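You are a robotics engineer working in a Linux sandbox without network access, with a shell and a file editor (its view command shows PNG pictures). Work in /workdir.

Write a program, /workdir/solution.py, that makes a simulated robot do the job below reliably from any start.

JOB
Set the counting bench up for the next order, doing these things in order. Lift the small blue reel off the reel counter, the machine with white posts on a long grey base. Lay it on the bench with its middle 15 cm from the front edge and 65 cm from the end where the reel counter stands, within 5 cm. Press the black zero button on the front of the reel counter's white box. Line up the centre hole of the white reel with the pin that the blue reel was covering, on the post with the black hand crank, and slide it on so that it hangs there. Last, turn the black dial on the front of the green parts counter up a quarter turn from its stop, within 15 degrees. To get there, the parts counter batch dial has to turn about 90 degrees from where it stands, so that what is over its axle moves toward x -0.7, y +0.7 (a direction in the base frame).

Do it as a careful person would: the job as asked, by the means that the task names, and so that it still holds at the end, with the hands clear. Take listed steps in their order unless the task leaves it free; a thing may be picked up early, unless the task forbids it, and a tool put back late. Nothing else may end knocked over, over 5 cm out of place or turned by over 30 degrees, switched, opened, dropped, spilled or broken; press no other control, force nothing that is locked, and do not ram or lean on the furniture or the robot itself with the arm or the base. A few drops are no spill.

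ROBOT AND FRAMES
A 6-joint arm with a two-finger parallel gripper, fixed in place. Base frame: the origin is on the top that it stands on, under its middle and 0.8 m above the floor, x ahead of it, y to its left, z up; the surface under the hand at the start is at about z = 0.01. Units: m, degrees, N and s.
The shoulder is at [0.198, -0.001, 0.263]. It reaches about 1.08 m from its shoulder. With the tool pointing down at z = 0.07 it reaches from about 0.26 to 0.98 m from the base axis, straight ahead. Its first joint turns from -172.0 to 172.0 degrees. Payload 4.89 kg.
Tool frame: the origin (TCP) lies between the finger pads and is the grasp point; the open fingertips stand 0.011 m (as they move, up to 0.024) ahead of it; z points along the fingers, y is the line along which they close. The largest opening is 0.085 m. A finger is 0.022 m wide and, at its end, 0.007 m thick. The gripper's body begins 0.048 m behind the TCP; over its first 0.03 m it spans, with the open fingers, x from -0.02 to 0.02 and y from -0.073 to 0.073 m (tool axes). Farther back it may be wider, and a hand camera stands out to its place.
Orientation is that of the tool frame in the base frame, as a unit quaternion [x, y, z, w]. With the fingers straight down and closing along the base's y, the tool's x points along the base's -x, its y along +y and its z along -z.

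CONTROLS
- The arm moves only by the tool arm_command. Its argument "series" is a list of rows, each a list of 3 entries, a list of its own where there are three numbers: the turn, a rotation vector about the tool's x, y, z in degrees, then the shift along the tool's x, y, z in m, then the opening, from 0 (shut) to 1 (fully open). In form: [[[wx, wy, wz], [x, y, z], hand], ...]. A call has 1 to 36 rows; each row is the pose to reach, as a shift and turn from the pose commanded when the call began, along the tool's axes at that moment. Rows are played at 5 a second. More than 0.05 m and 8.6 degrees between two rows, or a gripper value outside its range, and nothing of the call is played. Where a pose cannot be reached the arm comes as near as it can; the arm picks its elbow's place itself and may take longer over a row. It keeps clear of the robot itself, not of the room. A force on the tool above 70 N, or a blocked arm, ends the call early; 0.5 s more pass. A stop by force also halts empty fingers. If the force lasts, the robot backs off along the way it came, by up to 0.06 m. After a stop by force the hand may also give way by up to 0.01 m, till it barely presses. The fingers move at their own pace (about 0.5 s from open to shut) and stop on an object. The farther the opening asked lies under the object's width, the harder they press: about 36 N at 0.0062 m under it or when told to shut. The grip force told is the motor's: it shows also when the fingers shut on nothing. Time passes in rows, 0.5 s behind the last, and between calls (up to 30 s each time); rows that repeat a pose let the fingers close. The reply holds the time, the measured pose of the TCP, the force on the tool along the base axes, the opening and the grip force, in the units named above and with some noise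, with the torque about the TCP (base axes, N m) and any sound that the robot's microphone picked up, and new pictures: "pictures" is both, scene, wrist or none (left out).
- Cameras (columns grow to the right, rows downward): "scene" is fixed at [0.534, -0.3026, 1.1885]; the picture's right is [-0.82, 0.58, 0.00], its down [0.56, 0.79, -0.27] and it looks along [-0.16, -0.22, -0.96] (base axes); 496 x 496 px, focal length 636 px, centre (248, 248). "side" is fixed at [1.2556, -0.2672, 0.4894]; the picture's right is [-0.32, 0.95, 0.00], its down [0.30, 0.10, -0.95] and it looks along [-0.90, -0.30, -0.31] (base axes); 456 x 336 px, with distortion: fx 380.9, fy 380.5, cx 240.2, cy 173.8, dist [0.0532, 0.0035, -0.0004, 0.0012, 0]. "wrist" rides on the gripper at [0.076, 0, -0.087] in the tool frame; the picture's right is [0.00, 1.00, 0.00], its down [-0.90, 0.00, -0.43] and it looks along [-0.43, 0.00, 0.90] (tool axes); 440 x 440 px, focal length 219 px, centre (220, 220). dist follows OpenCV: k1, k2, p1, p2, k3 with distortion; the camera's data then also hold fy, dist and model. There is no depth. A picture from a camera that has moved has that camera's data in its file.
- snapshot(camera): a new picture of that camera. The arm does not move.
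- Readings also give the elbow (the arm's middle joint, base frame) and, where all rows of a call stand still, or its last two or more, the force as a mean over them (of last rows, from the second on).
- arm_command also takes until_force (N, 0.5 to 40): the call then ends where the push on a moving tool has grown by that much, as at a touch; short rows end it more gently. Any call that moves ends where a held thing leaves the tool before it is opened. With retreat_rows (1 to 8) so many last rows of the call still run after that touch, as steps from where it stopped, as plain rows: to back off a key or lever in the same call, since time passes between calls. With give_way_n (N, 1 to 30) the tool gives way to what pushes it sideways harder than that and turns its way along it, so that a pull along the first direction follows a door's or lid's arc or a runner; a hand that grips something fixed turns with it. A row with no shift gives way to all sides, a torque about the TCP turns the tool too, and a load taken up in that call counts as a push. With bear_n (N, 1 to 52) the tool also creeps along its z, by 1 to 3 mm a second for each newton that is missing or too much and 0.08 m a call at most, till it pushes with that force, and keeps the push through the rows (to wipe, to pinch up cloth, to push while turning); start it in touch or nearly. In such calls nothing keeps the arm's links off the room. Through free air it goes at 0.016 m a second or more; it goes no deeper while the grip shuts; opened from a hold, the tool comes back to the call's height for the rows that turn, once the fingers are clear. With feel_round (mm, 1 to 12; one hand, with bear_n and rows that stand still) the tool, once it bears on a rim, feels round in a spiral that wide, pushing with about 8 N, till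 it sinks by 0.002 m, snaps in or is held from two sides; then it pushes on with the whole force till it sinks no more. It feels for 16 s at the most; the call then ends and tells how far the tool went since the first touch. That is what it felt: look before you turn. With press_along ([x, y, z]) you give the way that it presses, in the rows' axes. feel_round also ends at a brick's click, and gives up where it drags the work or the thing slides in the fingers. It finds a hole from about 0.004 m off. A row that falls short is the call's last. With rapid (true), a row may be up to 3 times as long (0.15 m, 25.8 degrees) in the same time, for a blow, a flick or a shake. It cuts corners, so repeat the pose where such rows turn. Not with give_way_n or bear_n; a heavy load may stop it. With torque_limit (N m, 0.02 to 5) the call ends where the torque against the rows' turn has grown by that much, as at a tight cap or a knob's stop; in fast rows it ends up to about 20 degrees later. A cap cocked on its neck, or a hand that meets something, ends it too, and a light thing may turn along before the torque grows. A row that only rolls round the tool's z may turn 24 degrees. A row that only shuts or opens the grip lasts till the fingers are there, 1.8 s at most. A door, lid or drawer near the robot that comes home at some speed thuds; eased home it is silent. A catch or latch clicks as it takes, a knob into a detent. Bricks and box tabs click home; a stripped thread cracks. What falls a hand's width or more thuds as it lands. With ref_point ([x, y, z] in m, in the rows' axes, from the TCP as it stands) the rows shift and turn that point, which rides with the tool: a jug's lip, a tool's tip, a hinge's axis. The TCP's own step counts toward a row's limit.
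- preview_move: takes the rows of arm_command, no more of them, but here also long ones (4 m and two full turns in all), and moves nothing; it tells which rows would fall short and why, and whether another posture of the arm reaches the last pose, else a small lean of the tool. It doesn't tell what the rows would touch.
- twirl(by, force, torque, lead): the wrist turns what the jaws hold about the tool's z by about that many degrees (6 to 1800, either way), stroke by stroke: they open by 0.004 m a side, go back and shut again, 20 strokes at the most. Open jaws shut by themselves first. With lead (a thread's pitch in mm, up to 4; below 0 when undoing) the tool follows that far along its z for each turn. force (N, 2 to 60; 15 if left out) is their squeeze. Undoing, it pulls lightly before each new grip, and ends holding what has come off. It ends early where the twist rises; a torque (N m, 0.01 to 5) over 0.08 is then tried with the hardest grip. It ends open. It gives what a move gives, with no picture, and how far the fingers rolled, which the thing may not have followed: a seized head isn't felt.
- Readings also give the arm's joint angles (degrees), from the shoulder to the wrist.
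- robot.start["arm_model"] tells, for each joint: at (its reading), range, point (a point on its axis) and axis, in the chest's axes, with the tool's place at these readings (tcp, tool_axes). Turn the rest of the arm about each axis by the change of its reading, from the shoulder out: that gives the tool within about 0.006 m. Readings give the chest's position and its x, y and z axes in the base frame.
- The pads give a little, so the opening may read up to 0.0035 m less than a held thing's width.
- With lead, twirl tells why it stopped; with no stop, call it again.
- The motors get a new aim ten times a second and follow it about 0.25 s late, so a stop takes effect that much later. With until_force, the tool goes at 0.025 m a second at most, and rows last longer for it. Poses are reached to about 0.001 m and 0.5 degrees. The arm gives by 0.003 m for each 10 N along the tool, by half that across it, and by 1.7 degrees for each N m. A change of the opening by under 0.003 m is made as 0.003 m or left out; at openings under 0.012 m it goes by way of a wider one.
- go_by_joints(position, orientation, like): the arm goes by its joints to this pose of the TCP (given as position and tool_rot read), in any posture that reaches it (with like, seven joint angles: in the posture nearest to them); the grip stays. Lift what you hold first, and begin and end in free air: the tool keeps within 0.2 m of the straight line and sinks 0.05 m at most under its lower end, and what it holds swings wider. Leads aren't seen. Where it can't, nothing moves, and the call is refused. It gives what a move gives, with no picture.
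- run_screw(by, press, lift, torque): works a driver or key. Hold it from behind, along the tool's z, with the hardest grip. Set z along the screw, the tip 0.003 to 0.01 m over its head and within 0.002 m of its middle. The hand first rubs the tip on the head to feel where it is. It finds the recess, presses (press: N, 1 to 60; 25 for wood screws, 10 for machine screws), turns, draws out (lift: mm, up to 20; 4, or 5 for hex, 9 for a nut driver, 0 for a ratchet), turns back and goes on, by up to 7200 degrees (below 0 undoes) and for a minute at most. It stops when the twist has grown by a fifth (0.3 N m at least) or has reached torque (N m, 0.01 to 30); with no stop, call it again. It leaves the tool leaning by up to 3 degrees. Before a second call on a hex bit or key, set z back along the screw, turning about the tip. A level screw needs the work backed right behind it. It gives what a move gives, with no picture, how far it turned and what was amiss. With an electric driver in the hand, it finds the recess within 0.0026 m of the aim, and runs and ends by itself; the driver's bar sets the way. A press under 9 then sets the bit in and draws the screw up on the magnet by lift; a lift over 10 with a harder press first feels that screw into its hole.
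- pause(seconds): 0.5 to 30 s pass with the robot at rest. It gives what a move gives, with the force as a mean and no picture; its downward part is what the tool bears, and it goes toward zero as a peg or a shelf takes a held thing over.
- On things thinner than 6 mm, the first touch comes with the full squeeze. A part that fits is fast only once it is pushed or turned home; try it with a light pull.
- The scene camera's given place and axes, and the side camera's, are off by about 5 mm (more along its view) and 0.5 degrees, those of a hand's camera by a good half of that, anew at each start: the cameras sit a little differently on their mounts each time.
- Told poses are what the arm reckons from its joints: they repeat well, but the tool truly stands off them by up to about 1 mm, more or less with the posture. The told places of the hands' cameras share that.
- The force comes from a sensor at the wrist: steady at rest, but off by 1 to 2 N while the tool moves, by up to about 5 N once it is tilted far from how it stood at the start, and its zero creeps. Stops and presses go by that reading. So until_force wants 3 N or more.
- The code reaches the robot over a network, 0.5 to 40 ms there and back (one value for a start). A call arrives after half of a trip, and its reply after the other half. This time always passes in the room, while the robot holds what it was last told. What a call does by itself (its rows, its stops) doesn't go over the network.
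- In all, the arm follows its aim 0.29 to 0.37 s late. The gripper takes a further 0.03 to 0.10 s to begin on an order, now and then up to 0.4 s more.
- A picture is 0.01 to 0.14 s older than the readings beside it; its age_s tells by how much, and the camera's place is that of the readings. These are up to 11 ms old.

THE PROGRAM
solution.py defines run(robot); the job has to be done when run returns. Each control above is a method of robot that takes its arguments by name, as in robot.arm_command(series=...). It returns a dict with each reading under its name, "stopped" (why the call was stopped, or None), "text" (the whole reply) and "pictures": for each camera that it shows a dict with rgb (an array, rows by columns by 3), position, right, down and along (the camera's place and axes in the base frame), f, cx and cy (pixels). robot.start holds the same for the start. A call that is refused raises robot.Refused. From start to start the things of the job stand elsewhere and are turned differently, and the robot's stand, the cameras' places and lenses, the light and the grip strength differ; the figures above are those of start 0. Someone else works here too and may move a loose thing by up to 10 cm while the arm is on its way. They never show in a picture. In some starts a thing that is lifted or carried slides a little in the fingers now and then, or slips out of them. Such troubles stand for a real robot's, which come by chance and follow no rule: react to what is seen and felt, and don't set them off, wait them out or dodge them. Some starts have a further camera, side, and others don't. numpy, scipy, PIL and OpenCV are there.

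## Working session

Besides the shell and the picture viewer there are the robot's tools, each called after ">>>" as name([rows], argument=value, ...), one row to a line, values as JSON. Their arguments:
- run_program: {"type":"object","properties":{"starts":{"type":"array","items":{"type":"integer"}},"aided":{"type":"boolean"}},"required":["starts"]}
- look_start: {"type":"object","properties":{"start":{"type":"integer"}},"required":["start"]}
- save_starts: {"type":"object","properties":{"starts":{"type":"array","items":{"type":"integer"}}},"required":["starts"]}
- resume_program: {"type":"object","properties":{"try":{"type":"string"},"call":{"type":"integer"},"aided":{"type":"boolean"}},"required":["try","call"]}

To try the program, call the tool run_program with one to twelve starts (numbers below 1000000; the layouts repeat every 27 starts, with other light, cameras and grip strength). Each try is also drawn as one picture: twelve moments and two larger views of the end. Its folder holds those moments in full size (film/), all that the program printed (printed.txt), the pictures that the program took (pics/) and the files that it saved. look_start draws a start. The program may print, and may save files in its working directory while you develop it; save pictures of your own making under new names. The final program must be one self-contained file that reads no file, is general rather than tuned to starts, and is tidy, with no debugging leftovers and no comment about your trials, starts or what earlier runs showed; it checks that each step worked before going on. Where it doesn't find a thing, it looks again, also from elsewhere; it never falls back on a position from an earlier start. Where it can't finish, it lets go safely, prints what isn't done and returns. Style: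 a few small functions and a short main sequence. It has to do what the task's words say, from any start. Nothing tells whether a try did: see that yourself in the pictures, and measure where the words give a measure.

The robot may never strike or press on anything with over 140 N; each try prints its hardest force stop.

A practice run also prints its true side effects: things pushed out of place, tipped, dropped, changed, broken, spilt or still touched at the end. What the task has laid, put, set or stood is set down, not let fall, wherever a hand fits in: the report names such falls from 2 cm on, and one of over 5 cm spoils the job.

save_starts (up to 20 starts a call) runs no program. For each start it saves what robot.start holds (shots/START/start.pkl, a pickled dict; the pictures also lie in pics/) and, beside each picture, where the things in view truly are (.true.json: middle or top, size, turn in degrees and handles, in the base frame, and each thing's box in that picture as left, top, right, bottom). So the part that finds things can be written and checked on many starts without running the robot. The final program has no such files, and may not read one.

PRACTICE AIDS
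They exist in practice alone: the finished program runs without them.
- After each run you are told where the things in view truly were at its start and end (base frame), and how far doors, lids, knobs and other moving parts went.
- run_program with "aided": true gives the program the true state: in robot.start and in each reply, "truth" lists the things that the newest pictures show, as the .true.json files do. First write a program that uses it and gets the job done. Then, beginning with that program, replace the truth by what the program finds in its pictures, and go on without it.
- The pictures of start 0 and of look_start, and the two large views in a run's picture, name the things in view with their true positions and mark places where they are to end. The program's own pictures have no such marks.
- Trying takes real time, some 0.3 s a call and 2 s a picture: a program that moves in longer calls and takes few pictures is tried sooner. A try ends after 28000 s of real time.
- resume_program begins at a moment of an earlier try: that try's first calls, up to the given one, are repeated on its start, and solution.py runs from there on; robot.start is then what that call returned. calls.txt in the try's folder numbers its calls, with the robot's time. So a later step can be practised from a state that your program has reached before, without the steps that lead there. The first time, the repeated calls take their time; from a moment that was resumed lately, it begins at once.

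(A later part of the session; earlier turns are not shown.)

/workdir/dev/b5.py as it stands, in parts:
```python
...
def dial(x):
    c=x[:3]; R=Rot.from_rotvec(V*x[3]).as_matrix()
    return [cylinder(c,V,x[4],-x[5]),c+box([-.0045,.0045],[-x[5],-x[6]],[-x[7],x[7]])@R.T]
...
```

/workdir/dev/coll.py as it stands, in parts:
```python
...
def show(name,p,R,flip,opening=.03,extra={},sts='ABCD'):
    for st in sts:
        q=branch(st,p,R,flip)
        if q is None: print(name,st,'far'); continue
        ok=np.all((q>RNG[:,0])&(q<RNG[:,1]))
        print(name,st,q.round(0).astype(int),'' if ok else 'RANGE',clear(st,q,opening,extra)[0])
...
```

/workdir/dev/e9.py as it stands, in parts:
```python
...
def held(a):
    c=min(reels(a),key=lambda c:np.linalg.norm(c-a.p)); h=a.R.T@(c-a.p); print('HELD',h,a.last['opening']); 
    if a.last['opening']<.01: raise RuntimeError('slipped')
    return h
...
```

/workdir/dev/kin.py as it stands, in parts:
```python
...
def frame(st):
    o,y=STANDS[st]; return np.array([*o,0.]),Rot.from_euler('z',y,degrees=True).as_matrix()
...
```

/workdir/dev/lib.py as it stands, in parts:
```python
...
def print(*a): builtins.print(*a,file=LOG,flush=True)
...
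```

Create /workdir/dev/main.py:
```python
"""Sets the counting bench up: blue reel off, zero button, white reel on, batch dial.

Places are given in a bench frame that is measured in the pictures. Its origin is the front corner at
the reel counter's end; U runs along the front edge, V toward the back and UP away from the top.
"""
from collections import namedtuple
from contextlib import suppress
from itertools import product

import cv2
import numpy as np
from scipy.ndimage import gaussian_filter1d, map_coordinates
from scipy.optimize import least_squares
from scipy.spatial.transform import Rotation

U, V, UP = np.eye(3)
GOAL = np.array([0.65, 0.15, 0.0])        # where the blue reel is to lie
RADIUS, THICK = 0.089, 0.0174             # of both reels
HOLD = np.array([-0.052, 0.0, 0.048])     # middle of a gripped reel, in the tool frame
INSET = 0.038                             # a reel this far inside the edge overhangs enough to be gripped
PIN_LENGTH, POST_HEIGHT = 0.075, 0.25
TRIES = 4

# A shade is a weighted sum of red, green and blue plus a level; it is positive on things of its colour.
Shade = namedtuple("Shade", "name weights level")
BLUE = Shade("blue", (0.0, -1.0, 1.0), -30)
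WHITE = Shade("white", (1.0, -0.4, 0.0), -60)
GREEN = Shade("green", (-0.5, 1.0, -0.5), 0)
BLACK = Shade("black", (-0.33, -0.34, -0.33), 120)
BRIGHT = Shade("bright", (0.33, 0.34, 0.33), 0)


class Trouble(Exception):
    """A step did not work."""


class Slipped(Trouble):
    """A reel has left the fingers."""


# ---------------------------------------------------------------- geometry

def unit(vector):
    return np.asarray(vector, float) / np.linalg.norm(vector)


def flat(point):
    return np.array([point[0], point[1], 0.0])


def aim(z, x=UP):
    """Tool axes with the fingers along z and the camera's side toward x."""
    z = unit(z)
    x = unit(x - z * (x @ z))
    return np.c_[x, np.cross(z, x), z]


def heading(turn, dip):
    """The direction `turn` degrees left of V and `dip` degrees below level."""
    turn, dip = np.radians([turn, dip])
    return np.array([-np.sin(turn) * np.cos(dip), np.cos(turn) * np.cos(dip), -np.sin(dip)])


def sideways(normal):
    """Tool axes that take a reel with this normal by its two faces."""
    z = heading(70, 0)
    z = z - normal * (z @ normal)
    return aim(z, np.cross(normal, z))


def circle(middle, normal, radius, count=72):
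    a = unit(np.cross(normal, U))
    turn = np.linspace(0, 2 * np.pi, count, endpoint=False)[:, None]
    return middle + radius * (np.cos(turn) * a + np.sin(turn) * np.cross(normal, a))


def cylinder(face, axis, radius, length):
    return np.r_[circle(face, axis, radius), circle(face + axis * length, axis, radius)]


def box(*spans):
    return np.array(list(product(*spans)))


def reel_shape(middle, normal):
    return [cylinder(middle - normal * THICK / 2, normal, RADIUS, THICK)]


def dial_shape(foot, angle):
    """A round foot on the panel and a fin that leans `angle` degrees clockwise from upright."""
    fin = box([-0.0045, 0.0045], [-0.004, -0.023], [-0.014, 0.014])
    return [cylinder(foot, V, 0.0147, -0.004), foot + Rotation.from_rotvec(V * angle, degrees=True).apply(fin)]


OVERVIEW = (np.array([0.67, 0.17, 0.30]), aim(heading(90, 40)))


# ---------------------------------------------------------------- pictures

class View:
    """A picture and the place of its camera."""

    def __init__(self, picture, eye, axes):
        self.rgb, self.eye, self.axes = picture["rgb"].astype(np.float32), eye, axes
        self.f, self.centre = picture["f"], np.array([picture["cx"], picture["cy"]]) - 0.5

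    def image(self, shade):
        return self.rgb @ np.float32(shade.weights) + shade.level

    def project(self, points):
        local = (points - self.eye) @ self.axes
        return self.centre + self.f * local[..., :2] / np.maximum(local[..., 2:], 0.01)

    def on_bench(self, pixels):
        rays = np.c_[(pixels - self.centre) / self.f, np.ones(len(pixels))] @ self.axes.T
        return self.eye - rays * self.eye[2] / np.minimum(rays[:, 2:], -0.05)


def sample(image, pixels):
    return map_coordinates(image, [pixels[..., 1], pixels[..., 0]], order=1, cval=np.nan)


def spot(view, shade, near, normal, radius, span):
    """Searches a plane, `span` around `near`, for a disc. Gives its middle and the share of rim seen."""
    ring, steps = circle(0, normal, 1, 32), np.arange(-span, span, radius / 10)
    places = (near + steps[:, None, None] * ring[0] + steps[:, None] * ring[8]).reshape(-1, 1, 3)
    image = view.image(shade).clip(0)
    inner, outer = (sample(image, view.project(places + ring * radius * k)) for k in (0.88, 1.15))
    scores = np.nan_to_num((inner - outer) / 35).clip(-1, 1).mean(1)
    return places[scores.argmax(), 0], scores.max()


def outline_misses(view, image, points, reach):
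    """Finds the edges within `reach` pixels of a convex body's outline. Gives a function that tells,
    for another placing of the body's points, by how many pixels its outline misses these edges."""
    pixels = view.project(points)
    hull = cv2.convexHull(pixels.astype(np.float32), returnPoints=False)[:, 0]
    hull = np.r_[hull, hull[0]]
    run = np.r_[0, np.linalg.norm(np.diff(pixels[hull], axis=0), axis=1).cumsum()]
    at = np.interp(np.linspace(0, run[-1], 120, endpoint=False), run, np.arange(len(hull)))
    first, second, share = hull[at.astype(int)], hull[at.astype(int) + 1], at[:, None] % 1
    side = pixels[second] - pixels[first]
    out = side[:, ::-1] * [1, -1] / np.linalg.norm(side, axis=1, keepdims=True)

    def outline(pixels):
        return pixels[first] * (1 - share) + pixels[second] * share

    steps = np.arange(-reach - 2, reach + 2.01, 0.25)
    profiles = sample(image, outline(pixels)[:, None] + out[:, None] * steps[:, None])
    drop = np.nan_to_num(-4 * gaussian_filter1d(profiles, 3, order=1, mode="nearest"))
    peak = (drop * np.exp(-(steps / reach / 2) ** 2))[:, 8:-8].argmax(1)[:, None] + np.arange(4, 13)
    weights = np.take_along_axis(drop, peak, 1).clip(1e-3)
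    edges = outline(pixels) + out * np.average(steps[peak], 1, weights ** 3)[:, None]
    clear = weights[:, 4] > 4
    return lambda points: ((outline(view.project(points)) - edges) * out).sum(1)[clear]


def fit(shape, guess, views, shade, reaches=(10, 5, 3, 2)):
    """Adjusts the numbers of shape(numbers), a list of convex bodies, till their outlines lie on the
    edges in the views. Gives the numbers and the share of the outlines that then lies on an edge."""
    numbers, images = np.array(guess, float), [view.image(shade) for view in views]
    for reach in reaches:
        tests = [(k, outline_misses(view, image, body, reach))
                 for view, image in zip(views, images) for k, body in enumerate(shape(numbers))]

        def misses(numbers):
            bodies = shape(numbers)
            return np.concatenate([test(bodies[k]) for k, test in tests])

        if len(misses(numbers)) < 20:
            return numbers, 0.0
        numbers = least_squares(misses, numbers, loss="cauchy", f_scale=reach / 4, x_scale="jac", max_nfev=30).x
    return numbers, np.sum(np.abs(misses(numbers)) < 1) / (120 * len(tests))


def best_fit(shape, guesses, *arguments):
    return max((fit(shape, guess, *arguments) for guess in guesses), key=lambda result: result[1])


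# ---------------------------------------------------------------- the arm

class Arm:
    """The robot, moved and looked through in the bench frame."""

    def __init__(self, robot):
        self.robot, self.reply = robot, robot.start
        self.origin, self.axes = np.zeros(3), np.eye(3)
        self.hand, self.holding = 1.0, False
        self.mount = np.zeros(3)          # how far the hand camera is off its told place, in the tool frame

    @property
    def at(self):
        return (np.array(self.reply["position"]) - self.origin) @ self.axes

    @property
    def tool(self):
        return self.axes.T @ Rotation.from_quat(self.reply["tool_rot"]).as_matrix()

    def reframe(self, origin, along):
        """Moves the bench frame to a new origin and direction of U, both given in the present one."""
        self.origin = self.origin + self.axes @ flat(origin)
        self.axes = self.axes @ np.c_[along, np.cross(UP, along), UP]

    def look(self, camera="wrist"):
        picture = self.robot.snapshot(camera=camera)["pictures"][camera]
        eye = (np.array(picture["position"]) - self.origin) @ self.axes
        axes = self.axes.T @ np.c_[picture["right"], picture["down"], picture["along"]]
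        return View(picture, eye + self.tool @ self.mount * (camera == "wrist"), axes)

    def row(self, at, tool):
        turn = Rotation.from_matrix(self.tool.T @ tool).as_rotvec(degrees=True)
        return np.array([turn, (at - self.at) @ self.tool])

    def play(self, rows, **guard):
        self.reply = self.robot.arm_command(series=[[*row.tolist(), self.hand] for row in rows], **guard)
        if self.holding and self.reply["opening"] < THICK / 2:
            self.holding = False
            raise Slipped("a reel slipped out of the fingers")

    def move(self, at=None, tool=None, hand=None, step=0.04, **guard):
        """Goes straight to a pose and tells if it arrived. Without a guard, not arriving is trouble."""
        at, tool = self.at if at is None else at, self.tool if tool is None else tool
        self.hand = self.hand if hand is None else hand
        whole = self.row(at, tool)
        count = int(np.ceil(max(1, np.linalg.norm(whole[0]) / 7.5, np.linalg.norm(whole[1]) / step)))
        self.play([whole * min(k / count, 1) for k in range(1, count + 1 + (not guard))], **guard)
        turn, shift = np.linalg.norm(self.row(at, tool), axis=1)
        arrived = not self.reply["stopped"] and shift < 0.006 and turn < 4
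        if not arrived and not guard:
            raise Trouble(f"the arm did not arrive ({self.reply['stopped'] or 'out of reach'})")
        return arrived

    def shift(self, by, **options):
        return self.move(self.at + by, **options)

    def swing(self, at, tool):
        """Goes to a pose by the joints, with the wrist turned over as all the work needs it."""
        place = self.origin + self.axes @ at
        self.reply = self.robot.go_by_joints(
            position=place.tolist(), orientation=Rotation.from_matrix(self.axes @ tool).as_quat().tolist(),
            like=[np.degrees(np.arctan2(place[1], place[0])), 15, 0, 90, -30, -80, 0])
        self.move(at, tool, hand=1)

    def rise(self):
        """Goes up and to the overview pose."""
        self.shift(UP * max(0, 0.2 - self.at[2]))
        self.move(*OVERVIEW, hand=1)


# ---------------------------------------------------------------- finding things

def first_sight(arm):
    """The blue reel's rough place in the base frame; the arm draws back if it hides the reel."""
    for _ in range(TRIES):
        for camera in ("scene", "wrist"):
            place, score = spot(arm.look(camera), BLUE, UP * POST_HEIGHT, UP, RADIUS, 1.0)
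            if score > 0.55:
                return place
        arm.move(0.7 * flat(arm.at) + 0.3 * 0.35 * unit(flat(arm.at)) + UP * (arm.at[2] + 0.05))
    raise Trouble("the blue reel was not found")


def calibrate(arm):
    """Corrects the hand camera's place by where the open finger pads show. Tells if that worked."""
    half = arm.reply["opening"] / 2
    pads = [box([-0.011, 0.011], [side * half, side * (half + 0.0013)], [-0.0265, 0.0105]) for side in (-1, 1)]
    at, tool = arm.at, arm.tool
    offset, score = best_fit(lambda offset: [at + (pad + offset) @ tool.T for pad in pads],
                             [(0, 0, z) for z in np.linspace(-0.009, 0.009, 7)], [arm.look()], BLACK)
    if score > 0.75:
        arm.mount = arm.mount - offset
    return score > 0.75


def square_up(arm):
    """Puts the bench frame on the front corner of the green top. Tells if the edges were clear."""
    view = arm.look()
    green = view.image(GREEN)
    mask = cv2.medianBlur(np.uint8(green > 0.4 * np.percentile(green, 90)), 5)
    top = max(cv2.findContours(mask, cv2.RETR_EXTERNAL, cv2.CHAIN_APPROX_SIMPLE)[0], key=cv2.contourArea)
    corners = view.on_bench(cv2.approxPolyDP(cv2.convexHull(top), 2, True)[:, 0])
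    sides = corners - np.roll(corners, -1, 0)
    front = sides[:, 0].argmax()
    along = unit(sides[front])
    corner = corners[front] + along * ((corners - corners[front]) @ along).min()

    def strip(numbers):
        return [flat(numbers) + Rotation.from_rotvec(UP * numbers[2]).apply(box([0, 0.7], [0, 0.3], [0]))]

    numbers, score = fit(strip, [*corner[:2], np.arctan2(along[1], along[0])], [view], GREEN)
    if score > 0.2:
        arm.reframe(numbers, np.array([np.cos(numbers[2]), np.sin(numbers[2]), 0]))
    return score > 0.2


def survey(arm):
    """Measures the bench frame and the hand camera. Gives the blue reel's rough place."""
    blue = first_sight(arm)
    arm.reframe(blue, unit(-flat(blue)))
    arm.swing(np.array([0.15, -0.25, 0.4]), aim(heading(105, 45)))
    if not square_up(arm):
        arm.shift(UP * 0.08 - V * 0.05)
        if not square_up(arm):
            raise Trouble("the bench's front corner was not found")
    for nudge in (0, -0.05 * V, -0.05 * UP, 0.05 * U):
        arm.move(OVERVIEW[0] + nudge, OVERVIEW[1])
        if calibrate(arm) and square_up(arm):
            return (blue - arm.origin) @ arm.axes
    raise Trouble("the bench and the fingers could not be measured")


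def looks(arm, near, stations):
    """Yields views from all the stations (offset from `near`, tool axes), each time from a bit elsewhere."""
    for nudge in (0, [0.02, -0.02, 0.02], [-0.02, -0.03, 0.04]):
        views = []
        for offset, tool in stations:
            arm.move(near + offset + nudge, tool)
            views.append(arm.look())
        yield views


def find_on_post(arm, near):
    """The middle and normal of the blue reel, or None if it isn't up on the reel counter."""
    arm.move(near + [0.12, -0.2, 0.13], aim(heading(90, 45)), hand=1)
    for views in looks(arm, near, [([0.1, -0.02, 0.13], aim(heading(90, 45))),
                                   ([0.09, -0.13, 0.05], aim(heading(45, 20)))]):
        place, _ = spot(views[0], BLUE, near, UP, RADIUS, 0.12)
        numbers, score = best_fit(lambda x: reel_shape(x[:3], unit([*x[3:], 1])),
                                  [(*place, 0, lean) for lean in (-0.35, 0, 0.35)], views, BLUE, (20, 10, 5, 3, 2))
        if score > 0.65 and numbers[2] > POST_HEIGHT / 2:
            return numbers[:3], unit([*numbers[3:], 1])
    return None


def see_lying(view, shade, near, span):
    """The place of a reel that lies on the bench, or None."""
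    place, _ = spot(view, shade, flat(near) + UP * THICK * 0.7, UP, RADIUS, span)
    numbers, score = fit(lambda x: reel_shape(flat(x) + UP * THICK / 2, UP), place[:2], [view], shade)
    return flat(numbers) if score > 0.45 else None


def search_lying(arm, shade):
    """Looks the bench over for a lying reel."""
    arm.rise()
    for offset, turn in ((0, 90), ([0.0, 0.0, 0.05], 60), ([0.15, -0.02, 0.05], 90), ([-0.15, 0.0, 0.05], 90)):
        arm.move(OVERVIEW[0] + offset, aim(heading(turn, 45)))
        place = see_lying(arm.look(), shade, GOAL, 0.5)
        if place is not None:
            return place
    raise Trouble(f"the {shade.name} reel was not found on the bench")


def find_round(arm, name, near, radius, length, stations):
    """The middle of the face of a black cylinder that points to the front."""
    for views in looks(arm, near, stations):
        place, _ = spot(views[0], BLACK, near, V, radius, 0.06)
        face, score = fit(lambda x: [cylinder(x, V, radius, length)], place, views, BLACK)
        if score > 0.5 and np.linalg.norm(face - near) < 0.1:
            return face
    raise Trouble(f"the {name} was not found")


def dial_pose(foot, angle, back=0.0):
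    """The hand on the dial's fin when this stands at `angle`, or `back` from there."""
    fin = np.array([np.sin(np.radians(angle)), 0, np.cos(np.radians(angle))])
    z = V * np.cos(np.radians(35)) - fin * np.sin(np.radians(35))
    return foot - V * 0.0245 - z * (0.016 + back), aim(z, fin)


def find_dial(arm, near):
    """The foot of the dial's axle and its fin's angle from upright, between -90 and 90 degrees."""
    stations = [([-0.025, -0.11, 0.08], dial_pose(near, -20)[1]), ([-0.025, -0.1, 0.025], dial_pose(near, -35)[1])]
    for views in looks(arm, near, stations):
        place, _ = spot(views[1], BLACK, near, V, 0.0147, 0.05)
        numbers, score = best_fit(lambda x: dial_shape(x[:3], x[3]),
                                  [(*place, angle) for angle in range(-90, 90, 30)], views, BLACK, (8, 5, 3, 2))
        if score > 0.45 and np.linalg.norm(numbers[:3] - near) < 0.08:
            return numbers[:3], (numbers[3] + 90) % 180 - 90
    raise Trouble("the dial was not found")


def measure_hold(arm, hold):
    """Where the white reel's middle is in the tool frame, seen edge-on over the green top.
    The flanges' tips give its place across the view, and their width its distance."""
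    view, at, tool = arm.look(), arm.at, arm.tool
    eye, across = view.eye - tool[:, 1] * ((view.eye - at) @ tool[:, 1]), tool[:, 1]
    to_middle = (at + tool @ hold - eye) @ tool
    tip = np.arctan2(-to_middle[0], to_middle[2]) - np.arcsin(RADIUS / np.linalg.norm(to_middle))
    angles = tip + np.radians(np.arange(-12, 12, 0.05))[:, None]
    rays = tool[:, 2] * np.cos(angles) - tool[:, 0] * np.sin(angles)
    flanges = np.linspace(0.005, 0.01, 11)[:, None] * [-1, 1]
    profile = sample(view.image(WHITE), view.project(eye + rays * 0.165 + flanges[..., None, None] * across))
    ray = rays[gaussian_filter1d(profile.max(0).sum(0), 5, order=1).argmax()]
    start = eye + np.cross(ray, across) * RADIUS + ray * ((at + tool @ hold - eye) @ ray)
    numbers, score = fit(lambda x: reel_shape(start + ray * x[0] + across * x[1], across), (0, 0), [view],
                         BRIGHT, (3, 2, 1.5))
    seen = (start + ray * numbers[0] - at) @ tool
    if score < 0.35:
        return hold
    return seen if np.linalg.norm(seen - hold) > 0.003 else (seen + hold) / 2


# ---------------------------------------------------------------- handling reels

PUSH = aim(heading(75, 45))               # tool axes for sliding a reel, and the fingertips' lowest edge
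PUSH_TIP = PUSH @ [-0.011, 0, 0.024]


def hover(arm, shade, place):
    """Goes over a lying reel, following it if it has been moved, and gives its place."""
    for _ in range(TRIES):
        arm.move(place + [0.03, 0, 0.09] - PUSH_TIP, PUSH, hand=1)
        seen = see_lying(arm.look(), shade, place, 0.15)
        if seen is not None and np.linalg.norm(seen - place) < 0.02:
            return seen
        place = search_lying(arm, shade) if seen is None else seen
    raise Trouble(f"the {shade.name} reel could not be located")


def slide(arm, shade, place, goal, tolerance):
    """Slides a lying reel to the goal with the fingertips on its middle, and gives where it then lies."""
    for _ in range(TRIES + 1):
        place = hover(arm, shade, place)
        if np.linalg.norm(place - goal) < tolerance:
            return place
        arm.move(place + UP * (THICK + 0.015) - PUSH_TIP, hand=0.3, until_force=15)
        arm.move(place + UP * (THICK - 0.006) - PUSH_TIP, until_force=4)
        if arm.reply["stopped"]:
            for leg in (U * (goal - place), V * (goal - place)):
                if np.linalg.norm(leg) > 0.001:
                    arm.shift(leg, step=0.012, bear_n=10, press_along=(-UP @ arm.tool).tolist())
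            place = goal
        arm.shift(UP * 0.02, until_force=30)
    raise Trouble(f"the {shade.name} reel could not be slid into place")


def grip(arm, middle, normal):
    """From right before a reel, takes it by its faces. Tells if it is held."""
    if arm.move(middle - arm.tool @ HOLD, step=0.01, until_force=6):
        arm.move(hand=0)
        arm.holding = abs(arm.reply["opening"] - THICK) < 0.004
    if not arm.holding:
        withdraw(arm, normal)
    return arm.holding


def withdraw(arm, normal):
    """Lets go of a reel and draws the hand off it and up."""
    arm.holding = False
    arm.move(hand=0.45)
    arm.shift(-0.065 * arm.tool[:, 2], step=0.02)
    arm.shift(0.1 * normal)


def take_from_post(arm, middle, normal):
    tool = sideways(normal)
    before = middle - tool @ HOLD - 0.07 * tool[:, 2]
    arm.move(before + 0.06 * normal, tool, hand=0.45)
    arm.move(before)
    if grip(arm, middle, normal):
        arm.shift(0.025 * normal, step=0.01)
        arm.shift(-0.19 * V, step=0.025)
    return arm.holding


def take_from_bench(arm, shade, u):
    """Slides a reel part way over the front edge, at u, takes it there and lifts it over the bench."""
    place = slide(arm, shade, search_lying(arm, shade), np.array([u, INSET, 0]), 0.005)
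    middle, tool = place + UP * THICK / 2, sideways(UP)
    before = middle - tool @ HOLD - 0.065 * tool[:, 2]
    arm.move(before + [0, 0.08, 0.11], tool, hand=0.45)
    arm.move(before + 0.1 * UP)
    arm.move(before)
    if grip(arm, middle, UP):
        arm.shift(0.085 * UP, step=0.02)
        arm.shift(0.1 * V, step=0.025)
    else:
        arm.shift(0.1 * V)
    return arm.holding


def set_down(arm, u):
    """Lays the held reel down at u, with the fingers beyond the front edge, and gives its place."""
    place, tool = np.array([u, INSET, 0]), sideways(UP)
    down = place + UP * THICK / 2 - tool @ HOLD
    arm.move(down + [0, 0.1, 0.1], tool, step=0.025)
    arm.move(down + 0.085 * UP, step=0.025)
    arm.move(down + 0.025 * UP, step=0.02)
    arm.move(down - 0.005 * UP, until_force=3)
    withdraw(arm, UP)
    arm.shift(0.1 * V)
    return place


def thread(arm, hub):
    """Slides the held white reel onto the pin and lets it go. Tells if it went on."""
    tool, hold = aim(heading(90, 43)), HOLD
    arm.move(hub + [-0.05, -0.27, -0.02] - tool @ hold, tool, step=0.02)
    for _ in range(TRIES):
        arm.move(hub + [-0.02, -0.2, 0] - tool @ hold, step=0.02)
        hold = measure_hold(arm, hold)
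        home = hub - V * THICK / 2 - tool @ hold
        arm.move(home - V * (PIN_LENGTH + 0.015), tool, step=0.02)
        arm.move(home + V * 0.006, step=0.01, until_force=8, give_way_n=3)
        if (home - arm.at) @ V > PIN_LENGTH - 0.015:
            arm.play([np.zeros((2, 3))] * 2, bear_n=8, feel_round=7, press_along=(V @ arm.tool).tolist())
            if (home - arm.at) @ V < PIN_LENGTH - 0.006:
                arm.shift(V * ((home - arm.at) @ V + 0.006), step=0.01, until_force=8, give_way_n=3)
        if (home - arm.at) @ V < 0.015:
            arm.shift(-0.004 * V, until_force=30)
            arm.holding = False
            arm.move(hand=0.35)
            arm.shift(0.07 * UP, step=0.02)
            return True
        arm.shift(V * ((home - arm.at) @ V - PIN_LENGTH - 0.02), step=0.01, until_force=20, give_way_n=3)
    return False


def hangs(arm, hub):
    """Looks whether the white reel hangs on the pin."""
    arm.move(hub + [0.03, -0.21, 0.14], aim(heading(45, 25)), hand=1)
    for views in looks(arm, hub, [([0.03, -0.23, 0.04], aim(heading(30, 15)))]):
        middle, score = fit(lambda x: reel_shape(x, V), hub - V * 0.012, views, BRIGHT)
        if score > 0.3 and np.linalg.norm(np.cross(middle - hub, V)) < 0.012:
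            return True
    return False


# ---------------------------------------------------------------- the steps

def lay_blue(arm, post):
    for _ in range(TRIES):
        try:
            reel = find_on_post(arm, post)
            if take_from_post(arm, *reel) if reel else take_from_bench(arm, BLUE, GOAL[0]):
                place = set_down(arm, GOAL[0] + 0.02)
                break
        except Slipped:
            pass
        arm.rise()
    else:
        raise Trouble("the blue reel could not be carried")
    white = search_lying(arm, WHITE)
    if np.linalg.norm(white - GOAL) < 2 * RADIUS + 0.01:
        slide(arm, WHITE, white, np.array([GOAL[0] - 0.22, white[1], 0]), 0.02)
    slide(arm, BLUE, place, GOAL, 0.01)


def find_hub(arm, post):
    """The black disc at the foot of the pin that the blue reel was covering."""
    arm.move(*OVERVIEW, hand=1)
    return find_round(arm, "pin", post + [0, 0.04, -0.03], 0.029, 0.005,
                      [([0.03, -0.18, 0.04], aim(heading(35, 25))), ([0.055, -0.07, 0.06], aim(heading(80, 40)))])


def press_zero(arm, hub):
    tool = aim(heading(35, 25))
    arm.move(hub + [0, -0.26, 0.04], tool, hand=0)
    face = find_round(arm, "zero button", hub + [-0.22, -0.075, -0.15], 0.0104, 0.01,
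                      [([0.055, -0.15, 0.06], tool), ([0.01, -0.085, 0.015], tool)])
    touching = face - tool @ [0.009, 0.007, 0.024]
    for force in (15, 25, 40):
        arm.move(touching - 0.015 * V)
        arm.move(touching + 0.012 * V, until_force=force)
        clicked = "click" in str(arm.reply.get("heard"))
        arm.move(touching - 0.03 * V, until_force=30)
        if clicked:
            arm.move(touching + [0.05, -0.15, 0.1])
            return
    raise Trouble("the zero button did not click")


def hang_white(arm, hub):
    u = GOAL[0] - 0.21
    for _ in range(TRIES):
        with suppress(Slipped):
            if take_from_bench(arm, WHITE, u):
                if not thread(arm, hub):
                    set_down(arm, u)
                elif hangs(arm, hub):
                    return
    raise Trouble("the white reel does not hang on the pin")


def turn_dial(arm, hub):
    near = hub + [0.355, -0.095, -0.155]
    arm.move(near + [-0.11, -0.16, 0.18], dial_pose(near, -20)[1], hand=0.5)
    foot, angle = find_dial(arm, near)
    target = angle + 90
    for _ in range(TRIES):
        entry = np.clip(angle, target - 60, target - 10)     # the closing jaws take up the rest
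        arm.move(*dial_pose(foot, entry, 0.03), hand=0.5)
        arm.move(*dial_pose(foot, entry), step=0.01, until_force=5)
        arm.move(hand=0)
        if arm.reply["opening"] > 0.004:
            arm.play([arm.row(*dial_pose(foot, a)) for a in np.linspace(entry, target, 13)[1:]])
        arm.move(hand=0.5)
        arm.shift(0.008 * (UP - V))
        arm.move(*dial_pose(foot, -10, 0.03))
        foot, angle = find_dial(arm, foot)
        if abs(angle - target) < 8:
            arm.move(foot + [-0.11, -0.16, 0.18])
            return
    raise Trouble("the dial does not stand at a quarter turn")


def check_blue(arm):
    """Puts the blue reel back if it has been moved meanwhile."""
    place = search_lying(arm, BLUE)
    if np.linalg.norm(place - GOAL) > 0.03:
        slide(arm, BLUE, place, GOAL, 0.01)
        arm.rise()


def let_go(arm):
    """Lays down what is held and clears the hand."""
    with suppress(Trouble, arm.robot.Refused):
        if arm.holding:
            set_down(arm, GOAL[0] - 0.21)
        arm.shift(-0.03 * arm.tool[:, 2], hand=0.5, until_force=10)
        arm.shift(0.08 * UP, until_force=10)


def run(robot):
    arm = Arm(robot)
    left = ["lay the blue reel on the bench", "press the zero button", "hang the white reel on the pin",
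            "turn the dial", "check that the blue reel is still in place"]
    try:
        post = survey(arm)
        lay_blue(arm, post)
        left.pop(0)
        hub = find_hub(arm, post)
        for step in (press_zero, hang_white, turn_dial):
            step(arm, hub)
            left.pop(0)
        check_blue(arm)
        print("The bench is set up.")
    except (Trouble, robot.Refused) as trouble:
        let_go(arm)
        print(f"Stopped: {trouble}. Not done: {'; '.join(left)}.")
```

```text
New file created successfully at /workdir/dev/main.py
```

```bash
cd /workdir && cat > dev/trace.py <<'E'


# ================= dev tracing (not part of the final program) =================
import pickle as _pk, builtins as _b, sys as _sys
np.set_printoptions(precision=4, suppress=True, linewidth=170)
_LOG = open('log.txt', 'w'); _S = {'n': 0, 'arm': None}
def _log(*a): _b.print(*a, file=_LOG, flush=True)
def _who(k=2):
    f = _sys._getframe(k); names = []
    while f and len(names) < 2:
        n = f.f_code.co_name
        if n not in ('move', 'shift', '_play', '<genexpr>', 'best_fit', '_wrap', 'looks'): names.append(n)
        f = f.f_back
    return '<'.join(names)
def _truth(arm, r):
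    t = r.get('truth')
    if t is None: return []
    t = t['things'] if isinstance(t, dict) else t
    return [(np.array(x['centre']) - arm.origin) @ arm.axes for x in t if x['name'] == 'small reel']
_play0 = Arm.play
def _play(self, rows, **g):
    try: _play0(self, rows, **g)
    finally:
        r = self.reply; extra = ''
        if self.holding and r.get('truth'):
            c = min(_truth(self, r), key=lambda c: np.linalg.norm(c - self.at)); extra = 'HELD %s' % ((c - self.at) @ self.tool)
        _log('%6.1f' % r['time_s'], _who(), self.at, 'F', (np.array(r['contact_force']) @ self.axes).round(1), 'o', r['opening'], 'q', ' '.join('%.0f' % q for q in r['joint angles']), (r['stopped'] or '')[:70], r.get('heard') or '', extra)
        if 'feel_round' in g: _log(r['text'][-400:])
Arm.play = _play
_look0 = Arm.look
def _look(self, camera='wrist'):
    v = _look0(self, camera); _S['n'] += 1; _S['arm'] = self
    _pk.dump(dict(rgb=v.rgb.astype(np.uint8), eye=v.eye, axes=v.axes, f=v.f, centre=v.centre, at=self.at, tool=self.tool, origin=self.origin, frame=self.axes, mount=self.mount, opening=self.reply['opening'], who=_who()), open('v%02d.pkl' % _S['n'], 'wb'))
    _log('   LOOK v%02d' % _S['n'], _who()); return v
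Arm.look = _look
def _traced(name):
    f = globals()[name]
    def _wrap(*a, **k):
        r = f(*a, **k)
        if not (name == 'fit' and _sys._getframe(1).f_code.co_name == '<genexpr>'): _log('   *', name, _who(), r)
        return r
    globals()[name] = _wrap
for _n in ('spot', 'fit', 'best_fit', 'measure_hold'): _traced(_n)
_survey0 = survey
def survey(arm):
    r = _survey0(arm); _log('   FRAME', arm.origin, np.degrees(np.arctan2(arm.axes[1, 0], arm.axes[0, 0])), 'mid', arm.origin + arm.axes @ [1, .3, 0], 'mount', arm.mount, 'post', r); return r
E
cat > dev/off.py <<'E'
import sys,pickle,json,glob,time; sys.path.insert(0,'/workdir/dev')
import numpy as np, cv2
from main import *
import main
np.set_printoptions(precision=4,suppress=True,linewidth=170)
def old(st,name,mount=None):
    D=pickle.load(open(f'/workdir/runs/013_start{st}/{name}.pkl','rb'))
    class R: 
        start={}
        def snapshot(s,camera): return {'pictures':{camera:D['pic']}}
    a=Arm(R()); a.origin=D['o']+D['B']@[-1,-.3,0]; a.axes=D['B']
    a.reply=dict(position=D['o']+D['B']@D['p'],tool_rot=Rotation.from_matrix(D['B']@D['R']).as_quat(),opening=D['opening'])
    if mount is not None: a.mount=mount
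    t=D['truth']; t=t['things'] if isinstance(t,dict) else t
    a.reels=[(np.array(x['centre'])-a.origin)@a.axes for x in t if x['name']=='small reel']
    return a
def load(f):
    D=pickle.load(open(f,'rb')); v=View(dict(rgb=D['rgb'],f=D['f'],cx=D['centre'][0]+.5,cy=D['centre'][1]+.5),D['eye'],D['axes']); v.D=D; return v
E
cat > dev/t1.py <<'E'
from off import *
res=[]
for s in range(40):
    D=pickle.load(open(f'shots/{s}/start.pkl','rb')); T=[]
    for f in glob.glob(f'shots/{s}/pics/*.true.json'):
        t=json.load(open(f)); T+=t['things'] if isinstance(t,dict) else t
    tb=np.array([t['centre'] for t in T if t['name']=='small reel' and t['centre'][2]>.2][0]); r=[]
    for cam in('scene','wrist'):
        p=D['pictures'][cam]; v=View(p,np.array(p['position']),np.c_[p['right'],p['down'],p['along']])
        pl,sc=spot(v,BLUE,UP*.25,UP,RADIUS,1.0); r+=[sc,np.linalg.norm(pl[:2]-tb[:2])]
        m=np.zeros(v.rgb.shape[:2],np.uint8); cv2.fillPoly(m,[v.project(circle(tb,UP,.11)).astype(np.int32)],1); v.rgb[m>0]=100
        r.append(spot(v,BLUE,UP*.25,UP,RADIUS,1.0)[1])
    res.append(r)
res=np.array(res); print('scene score',np.sort(res[:,0])[:5],'err',res[:,1].max(),'distractor',np.sort(res[:,2])[-5:],'wrist distractor',np.sort(res[:,5])[-5:])
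for st in [1,12,3,24,17,8]:
    a=old(st,'over'); ok=calibrate(a); m=a.mount; o0=a.origin.copy(); A0=a.axes.copy(); a.reframe(np.array([.03,.02,0]),unit([1,.1,0]))
    ok2=square_up(a); print(st,ok,m*1e3,ok2,'corner err',(a.origin-o0)@A0*1e3,'yaw',np.degrees((A0.T@a.axes)[1,0]).round(2))
    for nm in ('over','near','bdrag_pre0','bdrag_post','wdrag_pre0','wdrag_post'):
        try: a=old(st,nm,m)
        except FileNotFoundError: continue
        out=[]
        for sh in(WHITE,BLUE):
            p=see_lying(a.look(),sh,GOAL,.5); out.append(None if p is None else min([(p-r)[:2]*1e3 for r in a.reels],key=np.linalg.norm).round(1))
        print('    ',nm,out)
    if st!=8:
      for nm in('white_held1','white_held2'):
        a=old(st,nm,m); h=(max(a.reels,key=lambda c:c[2])-a.at)@a.tool
        print('    ',nm,[((measure_hold(a,HOLD+d)-h)*1e3).round(1) for d in([0,0,0],[.008,0,0],[0,0,-.008],[-.015,0,-.015])])
E
PYTHONPATH=dev python3 dev/t1.py
```

```text
Traceback (most recent call last):
  File "/workdir/dev/t1.py", line 1, in <module>
    from off import *
  File "/workdir/dev/off.py", line 2, in <module>
    import numpy as np, cv2
ModuleNotFoundError: No module named 'cv2'
```

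```bash
cd /workdir && python3 dev/t1.py
```

```text
scene score [0.5852 0.7047 0.8016 0.8784 0.8926] err 0.02653394052906623 distractor [0.061  0.061  0.0615 0.065  0.1526] wrist distractor [0.3537 0.3726 0.375  0.3938 0.4263]
1 True [ 0.8802 -0.6892  0.516 ] True corner err [-3.8226 -2.4794  0.    ] yaw 0.31
     over [array([-1.6,  0.4]), None]
     near [array([-2.3, -0.1]), None]
     bdrag_pre0 [array([-2.3,  0.9]), array([-0.6,  0.8])]
     bdrag_post [array([-1.5,  0.2]), array([-0.5,  1.1])]
     wdrag_pre0 [array([-0.5,  1.1]), None]
     wdrag_post [array([-0.1,  0.2]), None]
     white_held1 [array([-0.4,  0.4, -0.2]), array([ 0. ,  0.4, -0.2]), array([-0. ,  0.4, -0.2]), array([-0. ,  0.4, -0.2])]
     white_held2 [array([-0.2,  0.4,  1.2]), array([0.1, 0.4, 1.2]), array([0.1, 0.4, 1.2]), array([0.2, 0.4, 1.3])]
12 True [-3.7206  1.0876  2.7042] True corner err [-4.1597 -1.844   0.    ] yaw 0.24
     over [array([-2.3,  0.2]), None]
     near [array([-3.3, -0.5]), None]
     bdrag_pre0 [array([-2.6,  1. ]), array([-0.4,  0.4])]
     bdrag_post [array([-2.8,  0. ]), array([-0.7,  0.4])]
     wdrag_pre0 [array([-0.8,  0.5]), None]
     wdrag_post [array([-0.3,  0.3]), None]
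     white_held1 [array([-0.4,  0. ,  0.6]), array([-0.4,  0. ,  1.1]), array([-0.4,  0. ,  1.1]), array([-0.4,  0. ,  1.1])]
     white_held2 [array([-0.1,  0.4,  0.2]), array([-0.1,  0.4,  0.6]), array([-0. ,  0.4,  0.6]), array([0. , 0.4, 0.7])]
3 True [ 0.6844 -0.3123 -1.0359] True corner err [-4.108  -1.4711  0.    ] yaw 0.18
     over [array([-1.5, -0.7]), None]
     near [array([-2.4, -1.4]), None]
     bdrag_pre0 [array([-2.2, -0.7]), array([-0.1, -0.2])]
     bdrag_post [array([-1.4, -1.4]), array([ 0.5, -0.3])]
     wdrag_pre0 [array([-0.2, -0.8]), None]
     wdrag_post [array([ 0. , -0.5]), None]
     white_held1 [array([ 0.2, -0.3, -0.3]), array([ 0.6, -0.3, -0.2]), array([ 0.6, -0.3, -0.2]), array([ 0.6, -0.3, -0.2])]
     white_held2 [array([-0.2,  0. , -0. ]), array([ 0.2,  0. , -0.1]), array([ 0.2,  0. , -0. ]), array([ 0.2,  0. , -0.1])]
24 True [-2.094   2.9998 -0.087 ] True corner err [-2.7066 -1.9101  0.    ] yaw 0.19
     over [array([-1.4, -0.3]), None]
     near [array([-1.9, -0.2]), None]
     bdrag_pre0 [array([-1.5, -0.4]), array([-0.3, -0.8])]
     bdrag_post [array([-1.8, -0.3]), array([-0.3, -0.2])]
     wdrag_pre0 [array([-0.5, -0.2]), None]
     wdrag_post [array([-0. , -0.6]), None]
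     white_held1 [array([0.4, 0.1, 0. ]), array([0.4, 0.1, 0.4]), array([0.5, 0.1, 0.5]), array([0.5, 0.1, 0.4])]
     white_held2 [array([ 0.1,  0.2, -0.6]), array([ 0.2,  0.2, -0.8]), array([ 0.2,  0.2, -0.9]), array([ 0.2,  0.2, -0.9])]
17 True [-1.0845  0.9591 -2.4843] True corner err [-2.2676 -2.878   0.    ] yaw 0.18
     over [array([-1. , -0.9]), None]
     near [array([-0.8, -0.5]), None]
     bdrag_pre0 [array([-0.9, -0.1]), array([-0.3, -0.7])]
     bdrag_post [array([-1.3, -0.5]), array([-0.4, -0.4])]
     wdrag_pre0 [array([-0.1, -0. ]), None]
     wdrag_post [array([-0.3, -0.6]), None]
     white_held1 [array([0.2, 0.1, 1.1]), array([0.2, 0.1, 1.1]), array([0.2, 0.1, 1.1]), array([0.2, 0.1, 1.1])]
     white_held2 [array([ 0.1, -0.3,  0.7]), array([-0. , -0.3,  0.8]), array([-0. , -0.3,  0.8]), array([-0. , -0.3,  0.7])]
8 True [ 4.9253  0.8211 -5.5159] True corner err [-0.5839 -3.515   0.    ] yaw 0.28
     over [array([-0.2, -1.5]), None]
     near [array([-0.8, -1.2]), None]
```

```bash
cd /workdir && python3 - <<'E'
s=open('dev/main.py').read()
s=s.replace("""    seen = (start + ray * numbers[0] - at) @ tool
    if score < 0.35:
        return hold
    return seen if np.linalg.norm(seen - hold) > 0.003 else (seen + hold) / 2
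""","""    return (start + ray * numbers[0] - at) @ tool if score > 0.35 else hold
""")
open('dev/main.py','w').write(s)
E
cat dev/main.py dev/trace.py > solution.py
```

```text
(no output)
```

>>> run_program(starts=[8,1], aided=true)

```text
start 8: the program ran to its end; ended at 154 s after 97 calls; force stops 0; side effects: none; picture: runs/014_start8/film.png
truly, at the start (base frame, m): small reel middle [0.7, -0.219, 0.244], turned 0.0 degrees; counting bench top [0.3, -0.1, 0.0], turned 180.0 degrees; reel counter zero button middle [0.92, -0.192, 0.07], slid to -0.0 (shut 0.0, open 0.004); small reel middle [0.862, 0.001, 0.009], turned 77.0 degrees; reel counter take-up spindle pin top [0.7, -0.225, 0.225], turned 180.0 degrees; parts counter batch dial middle [0.345, -0.159, 0.065], turned to -0.0 degrees (shut 0.0, open 140.0); parts counter power switch middle [0.28, -0.157, 0.065], turned to -25.0 degrees (shut -25.0, open 25.0)
truly, at the end (base frame, m): small reel middle [0.651, 0.056, 0.009], turned 0.0 degrees; counting bench top [0.3, -0.1, 0.0], turned 180.0 degrees; reel counter zero button middle [0.92, -0.192, 0.07], slid to -0.0 (shut 0.0, open 0.004); small reel middle [0.699, -0.25, 0.218], turned 0.0 degrees; reel counter take-up spindle pin top [0.7, -0.225, 0.225], turned 180.0 degrees; parts counter batch dial middle [0.345, -0.159, 0.065], turned to -0.0 degrees (shut 0.0, open 140.0); parts counter start button middle [0.45, -0.2, 0.128], slid to -0.0 (shut 0.0, open 0.004); reel counter crank middle [0.62, -0.207, 0.087], turned to 0.0 degrees (shut 0.0, open 360.0); reel counter take-up spindle middle [0.7, -0.255, 0.22], turned to 0.0 degrees (shut 0.0, open 360.0); parts counter power switch middle [0.28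, -0.157, 0.065], turned to -25.0 degrees (shut -25.0, open 25.0)
truly, parts that move: reel counter zero button slides from 0 (shut) to 4 (open) mm: -0 at the start, -0 to 2.5 on the way, -0 at the end; parts counter batch dial turns from 0 (shut) to 140 (open) degrees: -0 at the start, -0 to -0 on the way, -0 at the end; parts counter power switch turns from -25 (shut) to 25 (open) degrees: -25 at the start, -25 to -25 on the way, -25 at the end; reel counter take-up spindle turns from 0 (shut) to 360 (open) degrees: -0 at the start, -0 to -0 on the way, 0 at the end; reel counter crank turns from 0 (shut) to 360 (open) degrees: -0 at the start, -0 to -0 on the way, 0 at the end; parts counter start button slides from 0 (shut) to 4 (open) mm: -0 at the start, -0 to -0 on the way, -0 at the end; reel counter supply spindle turns from 0 (shut) to 360 (open) degrees: -0 at the start, -0 to -0 on the way, -0 at the end
Stopped: the arm did not arrive (out of reach). Not done: turn the dial; check that the blue reel is still in place.

start 1: the program ran to its end; ended at 185 s after 117 calls; force stops 0; side effects: none; picture: runs/014_start1/film.png
truly, at the start (base frame, m): small reel middle [0.269, -0.65, 0.244], turned -45.0 degrees; counting bench top [0.071, -0.283, 0.0], turned 135.0 degrees; reel counter zero button middle [0.444, -0.786, 0.07], slid to -0.0 (shut 0.0, open 0.004); small reel middle [0.562, -0.592, 0.009], turned 127.0 degrees; reel counter take-up spindle pin top [0.266, -0.654, 0.225], turned 135.0 degrees; parts counter batch dial middle [0.061, -0.356, 0.065], turned to -0.0 degrees (shut 0.0, open 140.0); parts counter start button middle [0.106, -0.46, 0.128], slid to -0.0 (shut 0.0, open 0.004)
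truly, at the end (base frame, m): small reel middle [0.419, -0.434, 0.009], turned -37.0 degrees; counting bench top [0.071, -0.283, 0.0], turned 135.0 degrees; reel counter zero button middle [0.444, -0.786, 0.07], slid to -0.0 (shut 0.0, open 0.004); small reel middle [0.649, -0.499, 0.009], turned 127.0 degrees; reel counter take-up spindle pin top [0.266, -0.654, 0.225], turned 135.0 degrees; parts counter batch dial middle [0.061, -0.356, 0.065], turned to -0.0 degrees (shut 0.0, open 140.0); reel counter crank middle [0.222, -0.585, 0.087], turned to -0.0 degrees (shut 0.0, open 360.0); reel counter take-up spindle middle [0.244, -0.675, 0.22], turned to -0.0 degrees (shut 0.0, open 360.0)
truly, parts that move: reel counter zero button slides from 0 (shut) to 4 (open) mm: -0 at the start, -0 to 4 on the way, -0 at the end; parts counter batch dial turns from 0 (shut) to 140 (open) degrees: -0 at the start, -0 to -0 on the way, -0 at the end; parts counter start button slides from 0 (shut) to 4 (open) mm: -0 at the start, -0 to -0 on the way, -0 at the end; reel counter crank turns from 0 (shut) to 360 (open) degrees: -0 at the start, -0 to -0 on the way, -0 at the end; reel counter take-up spindle turns from 0 (shut) to 360 (open) degrees: -0 at the start, -0 to -0 on the way, -0 at the end; parts counter power switch turns from -25 (shut) to 25 (open) degrees: -25 at the start, -25 to -25 on the way, -25 at the end; reel counter supply spindle turns from 0 (shut) to 360 (open) degrees: -0 at the start, -0 to -0 on the way, -0 at the end
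Stopped: the white reel does not hang on the pin. Not done: hang the white reel on the pin; turn the dial; check that the blue reel is still in place.
```

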